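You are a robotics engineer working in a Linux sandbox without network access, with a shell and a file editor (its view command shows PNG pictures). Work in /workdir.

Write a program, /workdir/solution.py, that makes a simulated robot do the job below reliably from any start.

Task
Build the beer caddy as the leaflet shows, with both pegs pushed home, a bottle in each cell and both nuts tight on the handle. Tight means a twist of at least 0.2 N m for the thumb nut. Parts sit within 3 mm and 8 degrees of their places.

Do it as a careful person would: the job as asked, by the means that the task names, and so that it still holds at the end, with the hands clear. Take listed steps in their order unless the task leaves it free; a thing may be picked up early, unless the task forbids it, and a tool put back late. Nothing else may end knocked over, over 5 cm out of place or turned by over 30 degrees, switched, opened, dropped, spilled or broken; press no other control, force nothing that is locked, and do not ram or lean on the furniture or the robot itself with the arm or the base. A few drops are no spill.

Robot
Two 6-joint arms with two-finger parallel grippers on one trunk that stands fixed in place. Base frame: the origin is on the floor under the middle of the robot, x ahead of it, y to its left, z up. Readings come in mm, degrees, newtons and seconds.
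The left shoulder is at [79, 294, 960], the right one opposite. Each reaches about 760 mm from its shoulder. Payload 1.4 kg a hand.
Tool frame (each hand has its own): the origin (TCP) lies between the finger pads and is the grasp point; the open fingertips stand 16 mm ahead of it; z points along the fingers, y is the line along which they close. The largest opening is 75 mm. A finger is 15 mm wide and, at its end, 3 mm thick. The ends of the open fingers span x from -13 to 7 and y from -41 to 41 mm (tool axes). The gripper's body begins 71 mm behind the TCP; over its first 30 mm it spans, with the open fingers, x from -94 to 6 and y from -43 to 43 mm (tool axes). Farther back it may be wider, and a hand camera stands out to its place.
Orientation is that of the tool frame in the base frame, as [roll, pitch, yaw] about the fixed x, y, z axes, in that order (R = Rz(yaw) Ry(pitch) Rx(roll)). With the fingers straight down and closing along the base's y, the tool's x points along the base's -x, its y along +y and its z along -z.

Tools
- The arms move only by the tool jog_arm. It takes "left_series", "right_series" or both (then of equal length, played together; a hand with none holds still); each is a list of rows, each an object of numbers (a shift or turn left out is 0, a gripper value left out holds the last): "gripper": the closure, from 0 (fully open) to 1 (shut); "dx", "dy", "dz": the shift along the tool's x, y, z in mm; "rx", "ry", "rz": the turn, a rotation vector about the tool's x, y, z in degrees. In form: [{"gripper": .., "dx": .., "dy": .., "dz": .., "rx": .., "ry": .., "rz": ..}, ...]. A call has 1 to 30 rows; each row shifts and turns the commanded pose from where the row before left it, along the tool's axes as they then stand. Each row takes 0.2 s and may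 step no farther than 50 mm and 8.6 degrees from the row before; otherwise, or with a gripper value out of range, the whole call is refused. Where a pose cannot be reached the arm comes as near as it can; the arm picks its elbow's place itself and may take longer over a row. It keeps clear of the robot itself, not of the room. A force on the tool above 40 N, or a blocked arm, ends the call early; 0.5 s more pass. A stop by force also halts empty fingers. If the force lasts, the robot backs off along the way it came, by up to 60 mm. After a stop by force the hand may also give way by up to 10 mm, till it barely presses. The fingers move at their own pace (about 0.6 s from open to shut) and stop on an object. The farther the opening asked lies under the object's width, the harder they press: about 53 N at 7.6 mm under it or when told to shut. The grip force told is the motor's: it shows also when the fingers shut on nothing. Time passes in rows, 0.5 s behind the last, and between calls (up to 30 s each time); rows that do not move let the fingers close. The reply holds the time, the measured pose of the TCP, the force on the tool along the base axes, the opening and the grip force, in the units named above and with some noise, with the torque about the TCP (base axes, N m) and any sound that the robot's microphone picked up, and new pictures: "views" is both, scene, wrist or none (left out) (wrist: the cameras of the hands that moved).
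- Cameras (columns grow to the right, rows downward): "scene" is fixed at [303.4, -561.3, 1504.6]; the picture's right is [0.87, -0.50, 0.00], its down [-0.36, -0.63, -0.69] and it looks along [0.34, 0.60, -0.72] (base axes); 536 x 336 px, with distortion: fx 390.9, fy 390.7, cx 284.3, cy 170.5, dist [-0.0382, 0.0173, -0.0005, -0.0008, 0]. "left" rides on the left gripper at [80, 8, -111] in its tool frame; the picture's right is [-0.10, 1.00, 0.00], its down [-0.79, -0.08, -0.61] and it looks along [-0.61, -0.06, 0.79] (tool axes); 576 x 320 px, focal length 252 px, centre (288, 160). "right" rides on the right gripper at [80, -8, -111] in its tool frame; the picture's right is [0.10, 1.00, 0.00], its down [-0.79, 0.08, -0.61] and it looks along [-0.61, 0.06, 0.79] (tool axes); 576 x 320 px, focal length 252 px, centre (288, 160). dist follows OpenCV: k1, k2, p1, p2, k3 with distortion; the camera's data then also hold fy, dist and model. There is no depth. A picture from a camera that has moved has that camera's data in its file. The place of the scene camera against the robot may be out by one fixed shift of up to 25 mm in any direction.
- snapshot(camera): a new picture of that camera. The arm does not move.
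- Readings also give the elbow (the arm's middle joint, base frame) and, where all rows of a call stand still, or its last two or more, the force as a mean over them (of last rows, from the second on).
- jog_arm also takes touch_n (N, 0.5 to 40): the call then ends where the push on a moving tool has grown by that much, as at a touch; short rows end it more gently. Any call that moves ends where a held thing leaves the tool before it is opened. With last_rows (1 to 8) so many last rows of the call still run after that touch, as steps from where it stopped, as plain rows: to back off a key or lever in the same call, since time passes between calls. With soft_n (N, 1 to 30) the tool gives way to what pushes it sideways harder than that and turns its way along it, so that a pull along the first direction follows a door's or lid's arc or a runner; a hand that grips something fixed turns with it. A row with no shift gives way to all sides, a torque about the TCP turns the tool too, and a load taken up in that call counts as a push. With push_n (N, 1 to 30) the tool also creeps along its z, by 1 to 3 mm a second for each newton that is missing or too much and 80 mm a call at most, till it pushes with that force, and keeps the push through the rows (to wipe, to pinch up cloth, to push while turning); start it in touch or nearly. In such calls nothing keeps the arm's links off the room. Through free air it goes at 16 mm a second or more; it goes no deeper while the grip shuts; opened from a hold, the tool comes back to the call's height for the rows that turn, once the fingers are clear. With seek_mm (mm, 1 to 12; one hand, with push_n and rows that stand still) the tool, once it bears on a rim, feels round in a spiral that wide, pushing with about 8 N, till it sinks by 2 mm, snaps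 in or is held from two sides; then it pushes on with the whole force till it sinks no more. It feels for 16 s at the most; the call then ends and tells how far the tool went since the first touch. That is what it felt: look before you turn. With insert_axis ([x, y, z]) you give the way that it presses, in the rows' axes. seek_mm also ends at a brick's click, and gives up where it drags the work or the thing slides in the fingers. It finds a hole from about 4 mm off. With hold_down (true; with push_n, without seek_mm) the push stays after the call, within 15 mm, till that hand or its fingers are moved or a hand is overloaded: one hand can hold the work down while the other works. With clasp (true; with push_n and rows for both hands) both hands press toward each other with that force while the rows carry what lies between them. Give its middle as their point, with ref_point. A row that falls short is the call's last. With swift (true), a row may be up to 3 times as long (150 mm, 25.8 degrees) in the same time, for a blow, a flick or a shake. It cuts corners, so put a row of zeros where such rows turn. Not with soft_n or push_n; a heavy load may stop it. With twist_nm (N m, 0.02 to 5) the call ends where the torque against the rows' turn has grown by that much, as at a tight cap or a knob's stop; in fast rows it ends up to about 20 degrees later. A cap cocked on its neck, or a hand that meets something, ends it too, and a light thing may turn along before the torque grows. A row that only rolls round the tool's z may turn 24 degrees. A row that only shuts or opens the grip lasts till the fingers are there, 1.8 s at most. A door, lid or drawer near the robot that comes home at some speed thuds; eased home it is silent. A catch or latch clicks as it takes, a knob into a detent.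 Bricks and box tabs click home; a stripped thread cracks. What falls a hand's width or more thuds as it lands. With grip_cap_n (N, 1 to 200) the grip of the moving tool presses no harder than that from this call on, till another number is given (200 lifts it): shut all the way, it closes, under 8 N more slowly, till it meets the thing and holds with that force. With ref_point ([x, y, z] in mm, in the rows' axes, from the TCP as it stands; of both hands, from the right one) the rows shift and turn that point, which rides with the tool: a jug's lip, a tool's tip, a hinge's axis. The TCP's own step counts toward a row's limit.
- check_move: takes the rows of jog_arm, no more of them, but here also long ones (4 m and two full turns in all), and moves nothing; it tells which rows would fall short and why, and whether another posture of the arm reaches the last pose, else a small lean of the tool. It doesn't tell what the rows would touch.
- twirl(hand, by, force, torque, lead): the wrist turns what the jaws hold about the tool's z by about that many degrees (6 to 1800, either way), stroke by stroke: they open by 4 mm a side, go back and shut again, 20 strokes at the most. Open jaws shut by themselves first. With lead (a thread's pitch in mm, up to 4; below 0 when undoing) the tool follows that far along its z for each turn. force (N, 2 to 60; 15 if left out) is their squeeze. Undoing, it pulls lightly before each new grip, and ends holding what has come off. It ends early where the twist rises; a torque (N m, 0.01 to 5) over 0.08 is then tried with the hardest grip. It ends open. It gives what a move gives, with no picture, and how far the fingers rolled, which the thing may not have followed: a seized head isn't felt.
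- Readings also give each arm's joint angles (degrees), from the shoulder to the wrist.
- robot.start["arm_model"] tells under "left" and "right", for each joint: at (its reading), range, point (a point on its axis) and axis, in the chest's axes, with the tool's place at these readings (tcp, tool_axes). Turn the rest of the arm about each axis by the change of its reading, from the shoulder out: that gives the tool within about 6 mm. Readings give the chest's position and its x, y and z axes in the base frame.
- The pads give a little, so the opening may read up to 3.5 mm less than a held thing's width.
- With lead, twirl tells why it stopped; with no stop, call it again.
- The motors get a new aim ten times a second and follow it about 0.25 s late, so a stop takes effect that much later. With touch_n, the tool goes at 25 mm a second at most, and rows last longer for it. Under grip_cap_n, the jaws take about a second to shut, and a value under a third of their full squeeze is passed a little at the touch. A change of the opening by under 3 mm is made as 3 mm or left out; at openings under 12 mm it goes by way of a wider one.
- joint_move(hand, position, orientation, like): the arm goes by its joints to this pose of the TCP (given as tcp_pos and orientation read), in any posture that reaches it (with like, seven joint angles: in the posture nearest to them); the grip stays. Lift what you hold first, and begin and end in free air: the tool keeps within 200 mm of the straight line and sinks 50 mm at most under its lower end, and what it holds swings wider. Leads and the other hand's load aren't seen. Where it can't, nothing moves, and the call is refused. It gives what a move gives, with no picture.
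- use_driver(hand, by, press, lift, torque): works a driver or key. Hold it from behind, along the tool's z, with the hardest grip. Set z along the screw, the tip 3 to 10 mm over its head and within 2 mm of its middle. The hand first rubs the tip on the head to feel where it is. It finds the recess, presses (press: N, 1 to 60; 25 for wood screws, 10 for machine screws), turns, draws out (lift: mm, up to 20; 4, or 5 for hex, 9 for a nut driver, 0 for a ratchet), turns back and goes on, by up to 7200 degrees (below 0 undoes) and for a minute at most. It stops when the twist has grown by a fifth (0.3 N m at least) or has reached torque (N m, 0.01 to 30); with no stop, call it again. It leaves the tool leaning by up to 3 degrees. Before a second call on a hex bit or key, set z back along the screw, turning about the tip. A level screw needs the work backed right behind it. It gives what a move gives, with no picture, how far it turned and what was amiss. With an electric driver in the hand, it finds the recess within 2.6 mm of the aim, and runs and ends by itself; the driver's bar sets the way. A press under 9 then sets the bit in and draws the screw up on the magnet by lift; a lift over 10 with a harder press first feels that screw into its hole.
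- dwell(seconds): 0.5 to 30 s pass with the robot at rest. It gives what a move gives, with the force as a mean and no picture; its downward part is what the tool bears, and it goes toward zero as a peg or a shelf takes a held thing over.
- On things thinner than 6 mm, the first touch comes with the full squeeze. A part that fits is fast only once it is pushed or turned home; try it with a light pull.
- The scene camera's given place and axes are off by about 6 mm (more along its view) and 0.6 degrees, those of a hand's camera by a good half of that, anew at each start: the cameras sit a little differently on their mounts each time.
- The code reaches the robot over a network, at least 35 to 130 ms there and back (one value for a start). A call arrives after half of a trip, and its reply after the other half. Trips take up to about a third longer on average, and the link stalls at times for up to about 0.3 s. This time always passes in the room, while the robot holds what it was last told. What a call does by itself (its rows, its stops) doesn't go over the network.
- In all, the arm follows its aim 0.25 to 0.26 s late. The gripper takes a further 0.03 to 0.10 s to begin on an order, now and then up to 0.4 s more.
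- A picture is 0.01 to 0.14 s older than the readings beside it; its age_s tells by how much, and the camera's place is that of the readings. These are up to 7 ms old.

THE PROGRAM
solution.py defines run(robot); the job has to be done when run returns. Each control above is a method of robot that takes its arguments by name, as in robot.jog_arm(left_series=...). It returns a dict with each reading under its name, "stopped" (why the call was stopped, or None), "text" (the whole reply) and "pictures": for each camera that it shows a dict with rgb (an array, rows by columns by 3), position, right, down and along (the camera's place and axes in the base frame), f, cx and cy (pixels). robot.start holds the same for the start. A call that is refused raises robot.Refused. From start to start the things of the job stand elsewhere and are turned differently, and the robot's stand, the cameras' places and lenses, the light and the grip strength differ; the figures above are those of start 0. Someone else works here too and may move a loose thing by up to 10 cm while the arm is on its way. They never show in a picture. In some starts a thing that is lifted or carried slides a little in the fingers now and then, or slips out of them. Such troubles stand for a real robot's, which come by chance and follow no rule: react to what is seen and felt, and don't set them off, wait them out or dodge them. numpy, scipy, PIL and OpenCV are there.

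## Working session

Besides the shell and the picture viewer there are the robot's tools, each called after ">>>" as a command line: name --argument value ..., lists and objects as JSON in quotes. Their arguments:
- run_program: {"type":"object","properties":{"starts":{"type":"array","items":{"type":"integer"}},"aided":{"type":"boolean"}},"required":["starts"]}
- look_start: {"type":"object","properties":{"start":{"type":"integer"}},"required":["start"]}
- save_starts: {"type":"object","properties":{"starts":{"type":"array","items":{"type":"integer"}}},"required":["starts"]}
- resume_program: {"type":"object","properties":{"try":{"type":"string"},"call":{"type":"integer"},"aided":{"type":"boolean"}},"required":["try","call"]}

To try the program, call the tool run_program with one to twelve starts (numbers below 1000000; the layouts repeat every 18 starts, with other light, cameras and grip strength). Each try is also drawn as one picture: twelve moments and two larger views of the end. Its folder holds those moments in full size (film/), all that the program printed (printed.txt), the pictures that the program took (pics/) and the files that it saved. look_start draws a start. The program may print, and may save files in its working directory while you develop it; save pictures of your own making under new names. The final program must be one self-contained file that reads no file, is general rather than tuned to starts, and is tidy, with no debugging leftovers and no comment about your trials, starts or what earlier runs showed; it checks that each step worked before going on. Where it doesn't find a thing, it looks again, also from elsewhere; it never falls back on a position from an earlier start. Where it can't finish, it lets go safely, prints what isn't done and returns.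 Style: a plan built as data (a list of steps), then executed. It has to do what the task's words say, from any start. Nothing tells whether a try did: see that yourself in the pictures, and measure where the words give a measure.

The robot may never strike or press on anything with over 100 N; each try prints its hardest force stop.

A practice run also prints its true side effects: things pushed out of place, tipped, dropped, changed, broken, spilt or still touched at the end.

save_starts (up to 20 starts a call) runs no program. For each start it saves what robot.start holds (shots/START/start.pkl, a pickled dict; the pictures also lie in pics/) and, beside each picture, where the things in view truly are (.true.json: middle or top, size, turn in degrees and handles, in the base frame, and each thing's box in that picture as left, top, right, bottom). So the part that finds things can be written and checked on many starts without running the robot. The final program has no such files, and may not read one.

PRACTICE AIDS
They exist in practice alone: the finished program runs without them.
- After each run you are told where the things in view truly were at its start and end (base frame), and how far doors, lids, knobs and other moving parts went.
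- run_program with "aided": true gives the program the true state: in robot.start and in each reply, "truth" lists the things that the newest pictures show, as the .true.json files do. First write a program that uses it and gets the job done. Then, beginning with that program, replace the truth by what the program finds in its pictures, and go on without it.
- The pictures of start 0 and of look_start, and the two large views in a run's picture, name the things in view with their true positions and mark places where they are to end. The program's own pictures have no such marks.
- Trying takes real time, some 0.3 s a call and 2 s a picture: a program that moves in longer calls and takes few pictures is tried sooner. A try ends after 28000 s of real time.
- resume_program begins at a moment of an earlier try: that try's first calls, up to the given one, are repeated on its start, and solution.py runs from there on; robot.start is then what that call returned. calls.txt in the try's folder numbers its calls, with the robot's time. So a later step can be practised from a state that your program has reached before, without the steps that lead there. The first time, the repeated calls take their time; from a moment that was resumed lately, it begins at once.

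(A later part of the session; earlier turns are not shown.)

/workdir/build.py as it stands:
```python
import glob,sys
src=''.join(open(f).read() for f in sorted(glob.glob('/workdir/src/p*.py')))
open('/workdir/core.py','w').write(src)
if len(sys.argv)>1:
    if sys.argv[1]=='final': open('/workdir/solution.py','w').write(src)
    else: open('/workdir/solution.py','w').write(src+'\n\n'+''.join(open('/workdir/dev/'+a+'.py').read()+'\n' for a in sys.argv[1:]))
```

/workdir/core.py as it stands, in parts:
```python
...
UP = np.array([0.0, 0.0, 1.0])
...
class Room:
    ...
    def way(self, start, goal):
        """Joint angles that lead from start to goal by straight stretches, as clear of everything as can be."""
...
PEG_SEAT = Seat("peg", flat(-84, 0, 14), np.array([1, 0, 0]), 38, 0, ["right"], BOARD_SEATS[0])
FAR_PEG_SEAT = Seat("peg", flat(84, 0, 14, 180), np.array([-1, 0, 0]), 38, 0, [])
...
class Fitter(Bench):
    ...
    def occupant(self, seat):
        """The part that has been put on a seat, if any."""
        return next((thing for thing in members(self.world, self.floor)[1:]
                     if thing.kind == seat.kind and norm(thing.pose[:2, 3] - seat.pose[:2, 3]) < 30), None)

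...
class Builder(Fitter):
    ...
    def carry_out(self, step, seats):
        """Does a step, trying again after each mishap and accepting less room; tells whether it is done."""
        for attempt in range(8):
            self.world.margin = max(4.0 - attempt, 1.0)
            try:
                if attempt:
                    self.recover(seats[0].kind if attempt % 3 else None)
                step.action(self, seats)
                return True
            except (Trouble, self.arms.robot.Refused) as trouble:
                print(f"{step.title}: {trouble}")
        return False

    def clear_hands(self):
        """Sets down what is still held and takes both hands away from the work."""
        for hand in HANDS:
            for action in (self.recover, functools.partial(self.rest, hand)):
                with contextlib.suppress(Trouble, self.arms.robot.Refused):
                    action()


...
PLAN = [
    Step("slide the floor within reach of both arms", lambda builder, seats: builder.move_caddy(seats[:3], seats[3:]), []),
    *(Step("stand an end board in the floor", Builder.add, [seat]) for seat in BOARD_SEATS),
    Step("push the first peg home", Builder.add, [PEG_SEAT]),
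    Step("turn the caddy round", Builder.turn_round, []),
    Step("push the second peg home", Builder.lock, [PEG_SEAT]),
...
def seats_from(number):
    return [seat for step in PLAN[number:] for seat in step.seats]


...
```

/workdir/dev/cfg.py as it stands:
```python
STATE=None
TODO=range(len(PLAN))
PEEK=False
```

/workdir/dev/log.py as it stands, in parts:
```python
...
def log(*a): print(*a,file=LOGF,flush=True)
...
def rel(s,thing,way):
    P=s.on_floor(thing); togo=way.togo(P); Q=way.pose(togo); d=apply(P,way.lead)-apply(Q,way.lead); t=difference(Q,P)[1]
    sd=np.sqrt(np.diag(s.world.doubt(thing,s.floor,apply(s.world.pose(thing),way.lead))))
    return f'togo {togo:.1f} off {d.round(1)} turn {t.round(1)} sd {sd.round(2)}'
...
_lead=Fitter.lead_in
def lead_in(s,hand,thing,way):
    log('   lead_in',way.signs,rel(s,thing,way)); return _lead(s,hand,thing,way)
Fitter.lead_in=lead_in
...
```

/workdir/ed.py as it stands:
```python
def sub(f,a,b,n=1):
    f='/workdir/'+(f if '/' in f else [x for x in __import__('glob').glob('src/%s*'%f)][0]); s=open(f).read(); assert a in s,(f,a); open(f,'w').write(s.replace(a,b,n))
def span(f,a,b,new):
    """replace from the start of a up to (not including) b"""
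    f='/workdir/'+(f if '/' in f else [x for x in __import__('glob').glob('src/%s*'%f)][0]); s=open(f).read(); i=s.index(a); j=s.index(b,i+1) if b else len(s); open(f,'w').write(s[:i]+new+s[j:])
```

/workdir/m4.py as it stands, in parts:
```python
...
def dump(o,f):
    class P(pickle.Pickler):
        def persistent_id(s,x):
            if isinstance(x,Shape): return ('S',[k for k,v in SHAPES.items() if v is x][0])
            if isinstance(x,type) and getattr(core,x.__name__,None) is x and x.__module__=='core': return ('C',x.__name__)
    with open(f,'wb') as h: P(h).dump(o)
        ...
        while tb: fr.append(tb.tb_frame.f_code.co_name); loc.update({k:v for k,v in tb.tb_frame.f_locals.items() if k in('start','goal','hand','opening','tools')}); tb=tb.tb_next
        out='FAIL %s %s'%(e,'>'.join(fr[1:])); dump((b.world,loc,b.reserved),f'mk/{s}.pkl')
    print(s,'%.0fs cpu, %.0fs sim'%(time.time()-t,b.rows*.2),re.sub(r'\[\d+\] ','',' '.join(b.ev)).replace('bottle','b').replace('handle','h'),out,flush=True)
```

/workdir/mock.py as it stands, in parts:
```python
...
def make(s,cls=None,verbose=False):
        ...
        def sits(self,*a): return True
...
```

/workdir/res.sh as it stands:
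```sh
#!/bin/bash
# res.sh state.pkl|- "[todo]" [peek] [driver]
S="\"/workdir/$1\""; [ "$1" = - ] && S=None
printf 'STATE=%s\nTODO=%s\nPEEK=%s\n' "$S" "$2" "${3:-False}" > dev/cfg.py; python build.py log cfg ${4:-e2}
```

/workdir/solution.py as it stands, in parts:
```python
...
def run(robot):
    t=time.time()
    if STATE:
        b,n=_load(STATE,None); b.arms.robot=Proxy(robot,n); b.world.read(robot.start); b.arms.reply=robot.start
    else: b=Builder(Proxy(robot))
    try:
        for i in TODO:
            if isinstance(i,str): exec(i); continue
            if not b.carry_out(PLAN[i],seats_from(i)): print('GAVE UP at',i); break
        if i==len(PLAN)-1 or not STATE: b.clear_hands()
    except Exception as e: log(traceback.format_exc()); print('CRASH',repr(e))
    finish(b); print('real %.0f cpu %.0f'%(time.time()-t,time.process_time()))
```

```bash
cd /workdir && cat > e73.py <<'EOF'
from ed import *
sub('dev/log.py',"""def lead_in(s,hand,thing,way):
    log('   lead_in',way.signs,rel(s,thing,way)); return _lead(s,hand,thing,way)""","""def lead_in(s,hand,thing,way,eye):
    log('   lead_in',way.signs,eye,rel(s,thing,way)); return _lead(s,hand,thing,way,eye)""")
sub('pb',"""            except (Trouble, self.arms.robot.Refused) as trouble:
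                print(f"{step.title}: {trouble}")""","""            except Exception as trouble:  # whatever it was, the hands must not be left in the work
                print(f"{step.title}: {trouble}")""")
sub('pb',"contextlib.suppress(Trouble, self.arms.robot.Refused)","contextlib.suppress(Exception)")
sub('dev/e2.py',"""        if i==len(PLAN)-1 or not STATE: b.clear_hands()""","""        if i==len(PLAN)-1:
            for seat in (PEG_SEAT,FAR_PEG_SEAT):
                try: log('FINAL PEG',b.sits(b.occupant(seat),seat))
                except Exception as e: log('FINAL PEG',repr(e))
        if i==len(PLAN)-1 or not STATE: b.clear_hands()""")
EOF
python e73.py; sed -i '/def line_up/d' mock.py; python build.py; OMP_NUM_THREADS=1 timeout 550 python m4.py "[1,4]" 20
```

```text
1 52s cpu, 367s sim l:h l:peg l:nut l:floor @489,90,100 l:end l:end l:b r:b r:peg r:nut l:end @435,115,-170 r:end @435,89,113 [4] FAIL there is no place to which the peg can be moved lock>add>fetch>park
4 103s cpu, 968s sim l:floor @402,108,103 l:end l:end r:b l:b r:nut r:peg l:end @384,76,-180 r:end @350,80,124 r:peg r:b r:peg l:slat l:slat r:notched l:forked l:b r:b l:b r:b l:h l:h r:nut r:nut [19] 
```

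```bash
cd /workdir && cat > m5.py <<'EOF'
from m4 import *
import io,contextlib
for s in eval(sys.argv[1]):
    b=make(s,Builder); t=time.time(); out=io.StringIO()
    with contextlib.redirect_stdout(out):
        for i,st in enumerate(PLAN[:int(sys.argv[2])]):
            if not b.carry_out(st._replace(title=str(i)),seats_from(i)): print('GAVE UP',i); dump((b.world,{},b.reserved),f'mk/{s}.pkl'); break
    print(s,'%.0fs cpu, %.0fs sim'%(time.time()-t,b.rows*.2),' '.join(b.ev).replace('bottle','b').replace('handle','h'),'|',out.getvalue().replace('\n','; '),flush=True)
EOF
cp -r src src_040; ./res.sh - "range(len(PLAN))"; (OMP_NUM_THREADS=1 nohup nice -n 19 python m5.py "range(18)" 20 > m5.out 2>&1 &)
```

```text
(no output)
```

>>> run_program --starts '[27,29,31,32,35,34,25,19,20,22,23,24]'

```text
start 27: the program ran to its end; ended at 1385 s after 667 calls; force stops 0; side effects: none; picture: runs/040_start27/film.png
truly, at the start (base frame, mm): caddy floor middle [655.0, -10.0, 752.0], turned -113.0 degrees; end board middle [645.0, 322.0, 862.0], turned -90.0 degrees; locking peg middle [504.0, -74.0, 749.0], turned -61.0 degrees; side slat middle [410.0, 270.0, 780.0], turned -90.0 degrees; end board middle [645.0, 258.0, 862.0], turned 90.0 degrees; locking peg middle [532.0, -203.0, 749.0], turned -111.0 degrees; side slat middle [462.0, 270.0, 780.0], turned -90.0 degrees; notched divider middle [465.0, -255.0, 780.0], turned 0.0 degrees; forked divider middle [514.0, 270.0, 776.0], turned -90.0 degrees; handle bar middle [507.0, 90.0, 748.0], turned 85.0 degrees; stubby bottle middle [618.0, -190.0, 824.0], turned -4.0 degrees; stubby bottle middle [777.0, -252.0, 824.0], turned 40.0 degrees; stubby bottle middle [375.0, -42.0, 824.0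], turned 143.0 degrees; stubby bottle middle [663.0, -285.0, 824.0], turned -135.0 degrees; thumb nut middle [444.0, 112.0, 747.0], turned 65.0 degrees; thumb nut middle [373.0, -122.0, 747.0], turned -117.0 degrees
truly, at the end (base frame, mm): caddy floor middle [435.0, 54.0, 752.0], turned -58.0 degrees; end board middle [400.0, 110.0, 863.0], turned -58.0 degrees; locking peg middle [479.0, -17.0, 754.0], turned -77.0 degrees; side slat middle [410.0, 270.0, 780.0], turned -90.0 degrees; end board middle [469.0, -2.0, 862.0], turned 122.0 degrees; locking peg middle [387.0, 131.0, 754.0], turned 19.0 degrees; side slat middle [462.0, 270.0, 780.0], turned -90.0 degrees; notched divider middle [465.0, -255.0, 780.0], turned 0.0 degrees; forked divider middle [514.0, 270.0, 776.0], turned -90.0 degrees; handle bar middle [511.0, 395.0, 748.0], turned 174.0 degrees; stubby bottle middle [617.0, 76.0, 824.0], turned 34.0 degrees; stubby bottle middle [777.0, -252.0, 824.0], turned 40.0 degrees; stubby bottle middle [659.0, 174.0, 824.0], turned 177.0 degrees; stubby bottle middle [663.0, -285.0, 824.0], turned -135.0 degrees; thumb nut middle [569.0, 148.0, 747.0], turned -54.0 degrees; thumb nut middle [373.0, -122.0, 747.0], turned -117.0 degrees
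5: the peg is not seen at its place
5: the other peg is no longer home
5: the peg is not seen at its place
5: the other peg is no longer home
5: the other peg is no longer home
5: the peg sits badly
5: the peg is not seen at its place
5: the peg is not seen at its place
GAVE UP at 5
real 2866 cpu 386

start 29: the program ran to its end; ended at 1518 s after 718 calls; force stops 0; side effects: none; picture: runs/040_start29/film.png
truly, at the start (base frame, mm): caddy floor middle [602.0, -29.0, 752.0], turned -108.0 degrees; end board middle [595.0, 322.0, 862.0], turned -90.0 degrees; locking peg middle [350.0, -71.0, 749.0], turned -84.0 degrees; side slat middle [360.0, 270.0, 780.0], turned -90.0 degrees; end board middle [595.0, 258.0, 862.0], turned 90.0 degrees; locking peg middle [410.0, -203.0, 749.0], turned -109.0 degrees; side slat middle [412.0, 270.0, 780.0], turned -90.0 degrees; notched divider middle [415.0, -255.0, 780.0], turned 0.0 degrees; forked divider middle [464.0, 270.0, 776.0], turned -90.0 degrees; handle bar middle [457.0, 146.0, 748.0], turned 175.0 degrees; stubby bottle middle [621.0, -197.0, 824.0], turned 109.0 degrees; stubby bottle middle [795.0, -269.0, 824.0], turned -3.0 degrees; stubby bottle middle [369.0, 20.0, 824.0], turned 155.0 degrees; stubby bottle middle [586.0, -294.0, 824.0], turned 169.0 degrees; thumb nut middle [355.0, -185.0, 747.0], turned 44.0 degrees; thumb nut middle [458.0, 25.0, 747.0], turned -24.0 degrees
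truly, at the end (base frame, mm): caddy floor middle [376.0, 49.0, 752.0], turned 120.0 degrees; end board middle [409.0, -9.0, 863.0], turned 120.0 degrees; locking peg middle [425.0, -39.0, 753.0], turned -138.0 degrees; side slat middle [360.0, 270.0, 780.0], turned -90.0 degrees; end board middle [344.0, 106.0, 862.0], turned -60.0 degrees; locking peg middle [332.0, 128.0, 754.0], turned -141.0 degrees; side slat middle [412.0, 270.0, 780.0], turned -90.0 degrees; notched divider middle [414.0, -255.0, 780.0], turned 0.0 degrees; forked divider middle [464.0, 270.0, 776.0], turned -90.0 degrees; handle bar middle [623.0, 124.0, 748.0], turned 165.0 degrees; stubby bottle middle [683.0, -214.0, 824.0], turned 108.0 degrees; stubby bottle middle [795.0, -269.0, 824.0], turned -3.0 degrees; stubby bottle middle [533.0, 397.0, 824.0], turned -148.0 degrees; stubby bottle middle [625.0, 408.0, 824.0], turned -118.0 degrees; thumb nut middle [355.0, -185.0, 747.0], turned 44.0 degrees; thumb nut middle [584.0, -207.0, 747.0], turned -62.0 degrees
4: the nut is not where it was
5: the right hand can't bring the peg to its place as it holds it
5: the other peg is no longer home
5: the peg does not go into its place
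5: the peg is not seen at its place
5: the peg is not seen at its place
5: the peg is not seen at its place
5: the other peg is no longer home
5: joint 4 at its end (1 is at the shoulder)
GAVE UP at 5
real 3054 cpu 394

start 31: the program ran to its end; ended at 991 s after 430 calls; force stops 0; side effects: none; picture: runs/040_start31/film.png
truly, at the start (base frame, mm): caddy floor middle [561.0, 32.0, 752.0], turned 11.0 degrees; end board middle [545.0, 272.0, 862.0], turned -90.0 degrees; locking peg middle [348.0, -112.0, 749.0], turned -89.0 degrees; side slat middle [310.0, 220.0, 780.0], turned -90.0 degrees; end board middle [545.0, 208.0, 862.0], turned 90.0 degrees; locking peg middle [427.0, -180.0, 749.0], turned -75.0 degrees; side slat middle [362.0, 220.0, 780.0], turned -90.0 degrees; notched divider middle [365.0, -305.0, 780.0], turned 0.0 degrees; forked divider middle [414.0, 220.0, 776.0], turned -90.0 degrees; handle bar middle [353.0, 62.0, 748.0], turned -8.0 degrees; stubby bottle middle [605.0, -178.0, 824.0], turned 133.0 degrees; stubby bottle middle [719.0, -300.0, 824.0], turned 3.0 degrees; stubby bottle middle [518.0, -236.0, 824.0], turned -6.0 degrees; stubby bottle middle [400.0, -36.0, 824.0], turned -170.0 degrees; thumb nut middle [353.0, -353.0, 747.0], turned 119.0 degrees; thumb nut middle [479.0, -168.0, 747.0], turned -154.0 degrees
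truly, at the end (base frame, mm): caddy floor middle [623.0, -19.0, 794.0], turned 101.0 degrees; end board middle [569.0, 22.0, 902.0], turned -78.0 degrees; locking peg middle [499.0, 53.0, 749.0], turned -37.0 degrees; side slat middle [310.0, 220.0, 780.0], turned -90.0 degrees; end board middle [595.0, -107.0, 886.0], turned 102.0 degrees; locking peg middle [635.0, -133.0, 784.0], turned 0.0 degrees; side slat middle [362.0, 220.0, 780.0], turned -90.0 degrees; notched divider middle [365.0, -305.0, 780.0], turned 0.0 degrees; forked divider middle [414.0, 220.0, 776.0], turned -90.0 degrees; handle bar middle [573.0, 369.0, 748.0], turned -15.0 degrees; stubby bottle middle [704.0, 30.0, 794.0], turned 20.0 degrees; stubby bottle middle [719.0, -300.0, 824.0], turned 3.0 degrees; stubby bottle middle [716.0, 221.0, 767.0], turned 17.0 degrees; stubby bottle middle [429.0, 355.0, 824.0], turned -116.0 degrees; thumb nut middle [353.0, -353.0, 747.0], turned 119.0 degrees; thumb nut middle [525.0, 58.0, 747.0], turned -112.0 degrees
5: the other peg is no longer home
5: joint 4 at its end (1 is at the shoulder)
5: the right hand can't bring the peg to its place as it holds it
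5: the caddy is not where it was
5: the caddy is not where it was
5: the caddy is not where it was
5: the caddy is not where it was
5: the caddy is not where it was
GAVE UP at 5
real 2269 cpu 307

start 32: the program ran to its end; ended at 1447 s after 641 calls; force stops 0; side effects: none; picture: runs/040_start32/film.png
truly, at the start (base frame, mm): caddy floor middle [536.0, 63.0, 752.0], turned -110.0 degrees; end board middle [545.0, 322.0, 862.0], turned -90.0 degrees; locking peg middle [476.0, -199.0, 749.0], turned -106.0 degrees; side slat middle [310.0, 270.0, 780.0], turned -90.0 degrees; end board middle [545.0, 258.0, 862.0], turned 90.0 degrees; locking peg middle [380.0, -136.0, 749.0], turned -92.0 degrees; side slat middle [362.0, 270.0, 780.0], turned -90.0 degrees; notched divider middle [365.0, -255.0, 780.0], turned 0.0 degrees; forked divider middle [414.0, 270.0, 776.0], turned -90.0 degrees; handle bar middle [343.0, 32.0, 748.0], turned 98.0 degrees; stubby bottle middle [586.0, -159.0, 824.0], turned -157.0 degrees; stubby bottle middle [298.0, -171.0, 824.0], turned 51.0 degrees; stubby bottle middle [426.0, -311.0, 824.0], turned -85.0 degrees; stubby bottle middle [685.0, -241.0, 824.0], turned -65.0 degrees; thumb nut middle [547.0, -281.0, 747.0], turned -154.0 degrees; thumb nut middle [502.0, -297.0, 747.0], turned 173.0 degrees
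truly, at the end (base frame, mm): caddy floor middle [350.0, 23.0, 752.0], turned -58.0 degrees; end board middle [315.0, 79.0, 863.0], turned -57.0 degrees; locking peg middle [303.0, 98.0, 754.0], turned -159.0 degrees; side slat middle [310.0, 270.0, 780.0], turned -90.0 degrees; end board middle [385.0, -32.0, 862.0], turned 122.0 degrees; locking peg middle [397.0, -51.0, 754.0], turned -159.0 degrees; side slat middle [362.0, 270.0, 780.0], turned -90.0 degrees; notched divider middle [365.0, -255.0, 780.0], turned 0.0 degrees; forked divider middle [414.0, 270.0, 776.0], turned -90.0 degrees; handle bar middle [486.0, 399.0, 748.0], turned -169.0 degrees; stubby bottle middle [555.0, -39.0, 824.0], turned -146.0 degrees; stubby bottle middle [526.0, 72.0, 824.0], turned 84.0 degrees; stubby bottle middle [529.0, 184.0, 824.0], turned -10.0 degrees; stubby bottle middle [685.0, -241.0, 824.0], turned -65.0 degrees; thumb nut middle [547.0, -281.0, 747.0], turned -154.0 degrees; thumb nut middle [502.0, -297.0, 747.0], turned 173.0 degrees
0: stopped in row 6 (left hand): the held thing left the tool
5: the peg is not seen at its place
5: the other peg is no longer home
5: the peg is not seen at its place
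5: the peg is not seen at its place
5: the peg is not seen at its place
5: the other peg is no longer home
5: the right arm has no free way
5: the other peg is no longer home
GAVE UP at 5
real 3086 cpu 472

start 35: the program ran to its end; ended at 662 s after 299 calls; force stops 0; side effects: cd peg0 is still touched; picture: runs/040_start35/film.png
truly, at the start (base frame, mm): caddy floor middle [488.0, 101.0, 752.0], turned -43.0 degrees; end board middle [545.0, 372.0, 862.0], turned -90.0 degrees; locking peg middle [402.0, -82.0, 749.0], turned -93.0 degrees; side slat middle [310.0, 320.0, 780.0], turned -90.0 degrees; end board middle [545.0, 308.0, 862.0], turned 90.0 degrees; locking peg middle [347.0, -80.0, 749.0], turned -90.0 degrees; side slat middle [362.0, 320.0, 780.0], turned -90.0 degrees; notched divider middle [365.0, -205.0, 780.0], turned 0.0 degrees; forked divider middle [414.0, 320.0, 776.0], turned -90.0 degrees; handle bar middle [325.0, 56.0, 748.0], turned 87.0 degrees; stubby bottle middle [625.0, -79.0, 824.0], turned -37.0 degrees; stubby bottle middle [599.0, -182.0, 824.0], turned -94.0 degrees; stubby bottle middle [488.0, -91.0, 824.0], turned -71.0 degrees; stubby bottle middle [476.0, -231.0, 824.0], turned -99.0 degrees; thumb nut middle [434.0, -165.0, 747.0], turned 113.0 degrees; thumb nut middle [282.0, -162.0, 747.0], turned 82.0 degrees
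truly, at the end (base frame, mm): caddy floor middle [334.0, 68.0, 752.0], turned 120.0 degrees; end board middle [366.0, 10.0, 863.0], turned 120.0 degrees; locking peg middle [377.0, -7.0, 754.0], turned 128.0 degrees; side slat middle [310.0, 320.0, 780.0], turned -90.0 degrees; end board middle [301.0, 125.0, 862.0], turned -60.0 degrees; locking peg middle [288.0, 147.0, 754.0], turned -140.0 degrees; side slat middle [362.0, 320.0, 780.0], turned -90.0 degrees; notched divider middle [365.0, -205.0, 780.0], turned 0.0 degrees; forked divider middle [414.0, 320.0, 776.0], turned -90.0 degrees; handle bar middle [478.0, 435.0, 748.0], turned 166.0 degrees; stubby bottle middle [625.0, -79.0, 824.0], turned -37.0 degrees; stubby bottle middle [599.0, -182.0, 824.0], turned -94.0 degrees; stubby bottle middle [628.0, 219.0, 824.0], turned -28.0 degrees; stubby bottle middle [596.0, 448.0, 824.0], turned -38.0 degrees; thumb nut middle [434.0, -165.0, 747.0], turned 113.0 degrees; thumb nut middle [282.0, -162.0, 747.0], turned 82.0 degrees
5: there is no place to which the peg can be moved
5: there is no place to which the peg can be moved
5: the right hand can't bring the peg to its place as it holds it
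5: the right hand can't bring the peg to its place as it holds it
5: the right hand can't bring the peg to its place as it holds it
5: the right hand can't bring the peg to its place as it holds it
5: the right hand can't bring the peg to its place as it holds it
5: the right hand can't bring the peg to its place as it holds it
GAVE UP at 5
real 1452 cpu 144

start 34: the program ran to its end; ended at 1639 s after 763 calls; force stops 0; side effects: none; picture: runs/040_start34/film.png
truly, at the start (base frame, mm): caddy floor middle [549.0, 153.0, 752.0], turned 180.0 degrees; end board middle [545.0, 422.0, 862.0], turned -90.0 degrees; locking peg middle [465.0, -37.0, 749.0], turned -99.0 degrees; side slat middle [310.0, 370.0, 780.0], turned -90.0 degrees; end board middle [545.0, 358.0, 862.0], turned 90.0 degrees; locking peg middle [405.0, -68.0, 749.0], turned -60.0 degrees; side slat middle [362.0, 370.0, 780.0], turned -90.0 degrees; notched divider middle [365.0, -155.0, 780.0], turned 0.0 degrees; forked divider middle [414.0, 370.0, 776.0], turned -90.0 degrees; handle bar middle [379.0, 122.0, 748.0], turned -100.0 degrees; stubby bottle middle [627.0, -47.0, 824.0], turned -105.0 degrees; stubby bottle middle [565.0, -146.0, 824.0], turned -156.0 degrees; stubby bottle middle [535.0, -47.0, 824.0], turned -77.0 degrees; stubby bottle middle [736.0, -180.0, 824.0], turned 10.0 degrees; thumb nut middle [394.0, 258.0, 747.0], turned -55.0 degrees; thumb nut middle [319.0, -22.0, 747.0], turned -18.0 degrees
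truly, at the end (base frame, mm): caddy floor middle [349.0, 98.0, 752.0], turned -60.0 degrees; end board middle [382.0, 41.0, 862.0], turned 120.0 degrees; locking peg middle [305.0, 174.0, 754.0], turned -161.0 degrees; side slat middle [310.0, 370.0, 780.0], turned -90.0 degrees; end board middle [316.0, 155.0, 863.0], turned -60.0 degrees; locking peg middle [395.0, 19.0, 754.0], turned 40.0 degrees; side slat middle [362.0, 370.0, 780.0], turned -90.0 degrees; notched divider middle [365.0, -155.0, 780.0], turned 0.0 degrees; forked divider middle [414.0, 370.0, 776.0], turned -90.0 degrees; handle bar middle [369.0, 498.0, 748.0], turned 9.0 degrees; stubby bottle middle [627.0, -47.0, 824.0], turned -105.0 degrees; stubby bottle middle [612.0, 81.0, 824.0], turned -127.0 degrees; stubby bottle middle [617.0, 242.0, 824.0], turned -53.0 degrees; stubby bottle middle [736.0, -180.0, 824.0], turned 10.0 degrees; thumb nut middle [394.0, 258.0, 747.0], turned -55.0 degrees; thumb nut middle [479.0, 289.0, 747.0], turned 60.0 degrees
0: the handle is not where it was
5: the other peg is no longer home
5: the other peg is no longer home
5: the peg is not seen at its place
5: the peg is not seen at its place
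5: the peg is not seen at its place
5: the peg is not seen at its place
5: the other peg is no longer home
5: the other peg is no longer home
GAVE UP at 5
real 3279 cpu 456

start 25: the program ran to its end; ended at 1623 s after 748 calls; force stops 0; side effects: none; picture: runs/040_start25/film.png
truly, at the start (base frame, mm): caddy floor middle [476.0, 120.0, 752.0], turned 83.0 degrees; end board middle [495.0, 422.0, 862.0], turned -90.0 degrees; locking peg middle [271.0, 57.0, 749.0], turned -103.0 degrees; side slat middle [260.0, 370.0, 780.0], turned -90.0 degrees; end board middle [495.0, 358.0, 862.0], turned 90.0 degrees; locking peg middle [268.0, -63.0, 749.0], turned -54.0 degrees; side slat middle [312.0, 370.0, 780.0], turned -90.0 degrees; notched divider middle [315.0, -155.0, 780.0], turned 0.0 degrees; forked divider middle [364.0, 370.0, 776.0], turned -90.0 degrees; handle bar middle [506.0, 282.0, 748.0], turned 18.0 degrees; stubby bottle middle [299.0, 180.0, 824.0], turned 9.0 degrees; stubby bottle middle [259.0, -205.0, 824.0], turned -94.0 degrees; stubby bottle middle [558.0, -161.0, 824.0], turned -78.0 degrees; stubby bottle middle [515.0, -43.0, 824.0], turned -9.0 degrees; thumb nut middle [351.0, 31.0, 747.0], turned -45.0 degrees; thumb nut middle [403.0, -19.0, 747.0], turned -4.0 degrees
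truly, at the end (base frame, mm): caddy floor middle [488.0, -100.0, 759.0], turned 67.0 degrees; end board middle [517.0, -31.0, 864.0], turned -113.0 degrees; locking peg middle [521.0, -22.0, 754.0], turned 41.0 degrees; side slat middle [260.0, 370.0, 780.0], turned -90.0 degrees; end board middle [467.0, -153.0, 875.0], turned 67.0 degrees; locking peg middle [451.0, -187.0, 768.0], turned -39.0 degrees; side slat middle [312.0, 370.0, 780.0], turned -90.0 degrees; notched divider middle [315.0, -155.0, 780.0], turned 0.0 degrees; forked divider middle [364.0, 370.0, 776.0], turned -90.0 degrees; handle bar middle [506.0, 282.0, 748.0], turned 18.0 degrees; stubby bottle middle [240.0, -45.0, 824.0], turned 21.0 degrees; stubby bottle middle [365.0, 502.0, 824.0], turned 17.0 degrees; stubby bottle middle [567.0, 18.0, 824.0], turned -62.0 degrees; stubby bottle middle [597.0, 156.0, 824.0], turned 11.0 degrees; thumb nut middle [390.0, -85.0, 747.0], turned -160.0 degrees; thumb nut middle [546.0, 234.0, 747.0], turned 79.0 degrees
3: the peg is not where it was
5: the other peg is no longer home
5: the other peg is no longer home
5: the other peg is no longer home
5: joint 4 at its end (1 is at the shoulder)
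5: the right hand can't bring the peg to its place as it holds it
5: the right hand can't bring the peg to its place as it holds it
5: the right hand can't bring the peg to its place as it holds it
5: the right hand can't bring the peg to its place as it holds it
GAVE UP at 5
real 3317 cpu 452

start 19: the program ran to its end; ended at 1533 s after 757 calls; force stops 0; side effects: none; picture: runs/040_start19/film.png
truly, at the start (base frame, mm): caddy floor middle [647.0, 84.0, 752.0], turned -75.0 degrees; end board middle [645.0, 372.0, 862.0], turned -90.0 degrees; locking peg middle [511.0, -90.0, 749.0], turned -111.0 degrees; side slat middle [410.0, 320.0, 780.0], turned -90.0 degrees; end board middle [645.0, 308.0, 862.0], turned 90.0 degrees; locking peg middle [449.0, 14.0, 749.0], turned -89.0 degrees; side slat middle [462.0, 320.0, 780.0], turned -90.0 degrees; notched divider middle [465.0, -205.0, 780.0], turned 0.0 degrees; forked divider middle [514.0, 320.0, 776.0], turned -90.0 degrees; handle bar middle [501.0, 106.0, 748.0], turned -89.0 degrees; stubby bottle middle [689.0, -102.0, 824.0], turned -46.0 degrees; stubby bottle middle [594.0, -101.0, 824.0], turned 37.0 degrees; stubby bottle middle [405.0, -110.0, 824.0], turned 89.0 degrees; stubby bottle middle [600.0, -209.0, 824.0], turned -105.0 degrees; thumb nut middle [447.0, 204.0, 747.0], turned -86.0 degrees; thumb nut middle [371.0, 63.0, 747.0], turned -31.0 degrees
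truly, at the end (base frame, mm): caddy floor middle [440.0, 77.0, 752.0], turned -67.0 degrees; end board middle [414.0, 138.0, 863.0], turned -67.0 degrees; locking peg middle [475.0, -3.0, 754.0], turned -36.0 degrees; side slat middle [410.0, 320.0, 780.0], turned -90.0 degrees; end board middle [466.0, 16.0, 862.0], turned 113.0 degrees; locking peg middle [405.0, 158.0, 754.0], turned 12.0 degrees; side slat middle [462.0, 320.0, 780.0], turned -90.0 degrees; notched divider middle [465.0, -205.0, 780.0], turned 0.0 degrees; forked divider middle [514.0, 320.0, 776.0], turned -90.0 degrees; handle bar middle [516.0, 462.0, 748.0], turned 17.0 degrees; stubby bottle middle [689.0, -102.0, 824.0], turned -46.0 degrees; stubby bottle middle [636.0, 204.0, 824.0], turned 43.0 degrees; stubby bottle middle [692.0, -205.0, 824.0], turned 71.0 degrees; stubby bottle middle [702.0, 67.0, 824.0], turned -80.0 degrees; thumb nut middle [375.0, 229.0, 747.0], turned -95.0 degrees; thumb nut middle [389.0, -115.0, 747.0], turned -97.0 degrees
5: the nut is not where it was
5: the peg is not seen at its place
5: the peg sits badly
5: the other peg is no longer home
5: the other peg is no longer home
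5: the peg is not seen at its place
5: the peg sits badly
5: the peg sits badly
GAVE UP at 5
real 3157 cpu 436

start 20: the program ran to its end; ended at 835 s after 428 calls; force stops 0; side effects: none; picture: runs/040_start20/film.png
truly, at the start (base frame, mm): caddy floor middle [535.0, 9.0, 752.0], turned -177.0 degrees; end board middle [595.0, 272.0, 862.0], turned -90.0 degrees; locking peg middle [474.0, -229.0, 749.0], turned -107.0 degrees; side slat middle [360.0, 220.0, 780.0], turned -90.0 degrees; end board middle [595.0, 208.0, 862.0], turned 90.0 degrees; locking peg middle [403.0, -201.0, 749.0], turned -63.0 degrees; side slat middle [412.0, 220.0, 780.0], turned -90.0 degrees; notched divider middle [415.0, -305.0, 780.0], turned 0.0 degrees; forked divider middle [464.0, 220.0, 776.0], turned -90.0 degrees; handle bar middle [402.0, -116.0, 748.0], turned 179.0 degrees; stubby bottle middle [649.0, -204.0, 824.0], turned -34.0 degrees; stubby bottle middle [634.0, -344.0, 824.0], turned -158.0 degrees; stubby bottle middle [549.0, -174.0, 824.0], turned -92.0 degrees; stubby bottle middle [549.0, -336.0, 824.0], turned 92.0 degrees; thumb nut middle [539.0, -239.0, 747.0], turned 119.0 degrees; thumb nut middle [368.0, 23.0, 747.0], turned -7.0 degrees
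truly, at the end (base frame, mm): caddy floor middle [381.0, 12.0, 752.0], turned 121.0 degrees; end board middle [414.0, -45.0, 863.0], turned 121.0 degrees; locking peg middle [424.0, -60.0, 754.0], turned -9.0 degrees; side slat middle [360.0, 220.0, 780.0], turned -90.0 degrees; end board middle [347.0, 68.0, 862.0], turned -59.0 degrees; locking peg middle [336.0, 87.0, 754.0], turned -139.0 degrees; side slat middle [412.0, 220.0, 780.0], turned -90.0 degrees; notched divider middle [415.0, -305.0, 780.0], turned 0.0 degrees; forked divider middle [464.0, 220.0, 776.0], turned -90.0 degrees; handle bar middle [437.0, 364.0, 748.0], turned -169.0 degrees; stubby bottle middle [681.0, -208.0, 824.0], turned -34.0 degrees; stubby bottle middle [634.0, -344.0, 824.0], turned -158.0 degrees; stubby bottle middle [584.0, -6.0, 824.0], turned -70.0 degrees; stubby bottle middle [549.0, -336.0, 824.0], turned 92.0 degrees; thumb nut middle [539.0, -239.0, 747.0], turned 119.0 degrees; thumb nut middle [580.0, 345.0, 747.0], turned 74.0 degrees
3: the peg is not where it was
5: the peg is not where it was
5: the peg is not seen at its place
5: the arm would meet the robot's body
5: the arm would meet the robot's body
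5: the arm would meet the robot's body
5: the arm would meet the robot's body
5: the arm would meet the robot's body
5: the arm would meet the robot's body
GAVE UP at 5
real 1683 cpu 179

start 22: the program ran to its end; ended at 710 s after 331 calls; force stops 0; side effects: cd peg0 is still touched; picture: runs/040_start22/film.png
truly, at the start (base frame, mm): caddy floor middle [449.0, 117.0, 752.0], turned -98.0 degrees; end board middle [545.0, 372.0, 862.0], turned -90.0 degrees; locking peg middle [299.0, 26.0, 749.0], turned -123.0 degrees; side slat middle [310.0, 320.0, 780.0], turned -90.0 degrees; end board middle [545.0, 308.0, 862.0], turned 90.0 degrees; locking peg middle [309.0, -75.0, 749.0], turned -93.0 degrees; side slat middle [362.0, 320.0, 780.0], turned -90.0 degrees; notched divider middle [365.0, -205.0, 780.0], turned 0.0 degrees; forked divider middle [414.0, 320.0, 776.0], turned -90.0 degrees; handle bar middle [271.0, -219.0, 748.0], turned -89.0 degrees; stubby bottle middle [621.0, 115.0, 824.0], turned 10.0 degrees; stubby bottle middle [621.0, -67.0, 824.0], turned -50.0 degrees; stubby bottle middle [515.0, -244.0, 824.0], turned 151.0 degrees; stubby bottle middle [502.0, -56.0, 824.0], turned 178.0 degrees; thumb nut middle [440.0, -155.0, 747.0], turned 151.0 degrees; thumb nut middle [420.0, -19.0, 747.0], turned -131.0 degrees
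truly, at the end (base frame, mm): caddy floor middle [332.0, 71.0, 752.0], turned 131.0 degrees; end board middle [375.0, 21.0, 863.0], turned 131.0 degrees; locking peg middle [398.0, -6.0, 752.0], turned -35.0 degrees; side slat middle [310.0, 320.0, 780.0], turned -90.0 degrees; end board middle [289.0, 121.0, 862.0], turned -49.0 degrees; locking peg middle [272.0, 140.0, 754.0], turned -126.0 degrees; side slat middle [362.0, 320.0, 780.0], turned -90.0 degrees; notched divider middle [365.0, -205.0, 780.0], turned 0.0 degrees; forked divider middle [414.0, 320.0, 776.0], turned -90.0 degrees; handle bar middle [271.0, -219.0, 748.0], turned -89.0 degrees; stubby bottle middle [621.0, 115.0, 824.0], turned 10.0 degrees; stubby bottle middle [621.0, -67.0, 824.0], turned -50.0 degrees; stubby bottle middle [515.0, -244.0, 824.0], turned 151.0 degrees; stubby bottle middle [475.0, 200.0, 824.0], turned -167.0 degrees; thumb nut middle [440.0, -155.0, 747.0], turned 151.0 degrees; thumb nut middle [323.0, -144.0, 747.0], turned -135.0 degrees
5: the right hand can't bring the peg to its place as it holds it
5: the right hand can't bring the peg to its place as it holds it
5: the right hand can't bring the peg to its place as it holds it
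5: the right hand can't bring the peg to its place as it holds it
5: the right hand can't bring the peg to its place as it holds it
5: the right hand can't bring the peg to its place as it holds it
5: the right hand can't bring the peg to its place as it holds it
5: the right hand can't bring the peg to its place as it holds it
GAVE UP at 5
real 1571 cpu 164

start 23: the program ran to its end; ended at 1979 s after 908 calls; force stops 0; side effects: none; picture: runs/040_start23/film.png
truly, at the start (base frame, mm): caddy floor middle [493.0, 26.0, 752.0], turned 6.0 degrees; end board middle [495.0, 322.0, 862.0], turned -90.0 degrees; locking peg middle [361.0, -168.0, 749.0], turned -93.0 degrees; side slat middle [260.0, 270.0, 780.0], turned -90.0 degrees; end board middle [495.0, 258.0, 862.0], turned 90.0 degrees; locking peg middle [302.0, -178.0, 749.0], turned -65.0 degrees; side slat middle [312.0, 270.0, 780.0], turned -90.0 degrees; notched divider middle [315.0, -255.0, 780.0], turned 0.0 degrees; forked divider middle [364.0, 270.0, 776.0], turned -90.0 degrees; handle bar middle [326.0, 17.0, 748.0], turned -70.0 degrees; stubby bottle middle [552.0, -110.0, 824.0], turned 85.0 degrees; stubby bottle middle [550.0, -218.0, 824.0], turned -106.0 degrees; stubby bottle middle [448.0, -114.0, 824.0], turned 88.0 degrees; stubby bottle middle [438.0, -200.0, 824.0], turned 61.0 degrees; thumb nut middle [462.0, 192.0, 747.0], turned 103.0 degrees; thumb nut middle [239.0, 45.0, 747.0], turned -110.0 degrees
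truly, at the end (base frame, mm): caddy floor middle [349.0, 13.0, 752.0], turned -54.0 degrees; end board middle [388.0, -40.0, 862.0], turned 126.0 degrees; locking peg middle [399.0, -55.0, 754.0], turned -30.0 degrees; side slat middle [260.0, 270.0, 780.0], turned -90.0 degrees; end board middle [310.0, 67.0, 863.0], turned -54.0 degrees; locking peg middle [298.0, 83.0, 754.0], turned 28.0 degrees; side slat middle [312.0, 270.0, 780.0], turned -90.0 degrees; notched divider middle [315.0, -255.0, 780.0], turned 0.0 degrees; forked divider middle [364.0, 270.0, 776.0], turned -90.0 degrees; handle bar middle [498.0, 399.0, 748.0], turned 12.0 degrees; stubby bottle middle [580.0, 20.0, 824.0], turned 107.0 degrees; stubby bottle middle [557.0, -61.0, 824.0], turned -89.0 degrees; stubby bottle middle [509.0, 132.0, 824.0], turned 96.0 degrees; stubby bottle middle [588.0, 124.0, 824.0], turned 86.0 degrees; thumb nut middle [462.0, 192.0, 747.0], turned 103.0 degrees; thumb nut middle [251.0, -177.0, 747.0], turned -122.0 degrees
3: the peg is not where it was
3: the peg is not where it was
5: the peg is not seen at its place
5: the other peg is no longer home
5: the peg is not seen at its place
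5: the other peg is no longer home
5: the other peg is no longer home
5: the peg is not seen at its place
5: the other peg is no longer home
5: the peg is not seen at its place
GAVE UP at 5
real 3987 cpu 691

start 24: the program ran to its end; ended at 1826 s after 891 calls; force stops 0; side effects: none; picture: runs/040_start24/film.png
truly, at the start (base frame, mm): caddy floor middle [599.0, -48.0, 752.0], turned -91.0 degrees; end board middle [645.0, 272.0, 862.0], turned -90.0 degrees; locking peg middle [546.0, -201.0, 749.0], turned -105.0 degrees; side slat middle [410.0, 220.0, 780.0], turned -90.0 degrees; end board middle [645.0, 208.0, 862.0], turned 90.0 degrees; locking peg middle [485.0, -221.0, 749.0], turned -67.0 degrees; side slat middle [462.0, 220.0, 780.0], turned -90.0 degrees; notched divider middle [465.0, -305.0, 780.0], turned 0.0 degrees; forked divider middle [514.0, 220.0, 776.0], turned -90.0 degrees; handle bar middle [471.0, 22.0, 748.0], turned 102.0 degrees; stubby bottle middle [710.0, -188.0, 824.0], turned 90.0 degrees; stubby bottle middle [736.0, -71.0, 824.0], turned 11.0 degrees; stubby bottle middle [627.0, -282.0, 824.0], turned 27.0 degrees; stubby bottle middle [405.0, -195.0, 824.0], turned 124.0 degrees; thumb nut middle [484.0, -396.0, 747.0], turned 67.0 degrees; thumb nut middle [446.0, -105.0, 747.0], turned 68.0 degrees
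truly, at the end (base frame, mm): caddy floor middle [432.0, -3.0, 752.0], turned -67.0 degrees; end board middle [407.0, 58.0, 863.0], turned -68.0 degrees; locking peg middle [399.0, 77.0, 754.0], turned 31.0 degrees; side slat middle [410.0, 220.0, 780.0], turned -90.0 degrees; end board middle [457.0, -64.0, 862.0], turned 113.0 degrees; locking peg middle [465.0, -84.0, 754.0], turned -169.0 degrees; side slat middle [462.0, 220.0, 780.0], turned -90.0 degrees; notched divider middle [464.0, -300.0, 780.0], turned 0.0 degrees; forked divider middle [514.0, 220.0, 776.0], turned -90.0 degrees; handle bar middle [546.0, 340.0, 748.0], turned 179.0 degrees; stubby bottle middle [710.0, -188.0, 824.0], turned 90.0 degrees; stubby bottle middle [736.0, -71.0, 824.0], turned 11.0 degrees; stubby bottle middle [720.0, -289.0, 824.0], turned 27.0 degrees; stubby bottle middle [608.0, 65.0, 824.0], turned 157.0 degrees; thumb nut middle [484.0, -396.0, 747.0], turned 67.0 degrees; thumb nut middle [596.0, -276.0, 747.0], turned 68.0 degrees
3: the peg is not where it was
5: the other peg is no longer home
5: the peg sits badly
5: the other peg is no longer home
5: the other peg is no longer home
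5: the peg does not go into its place
5: the right hand can't bring the peg to its place as it holds it
5: the other peg is no longer home
5: the other peg is no longer home
GAVE UP at 5
real 3542 cpu 428
```

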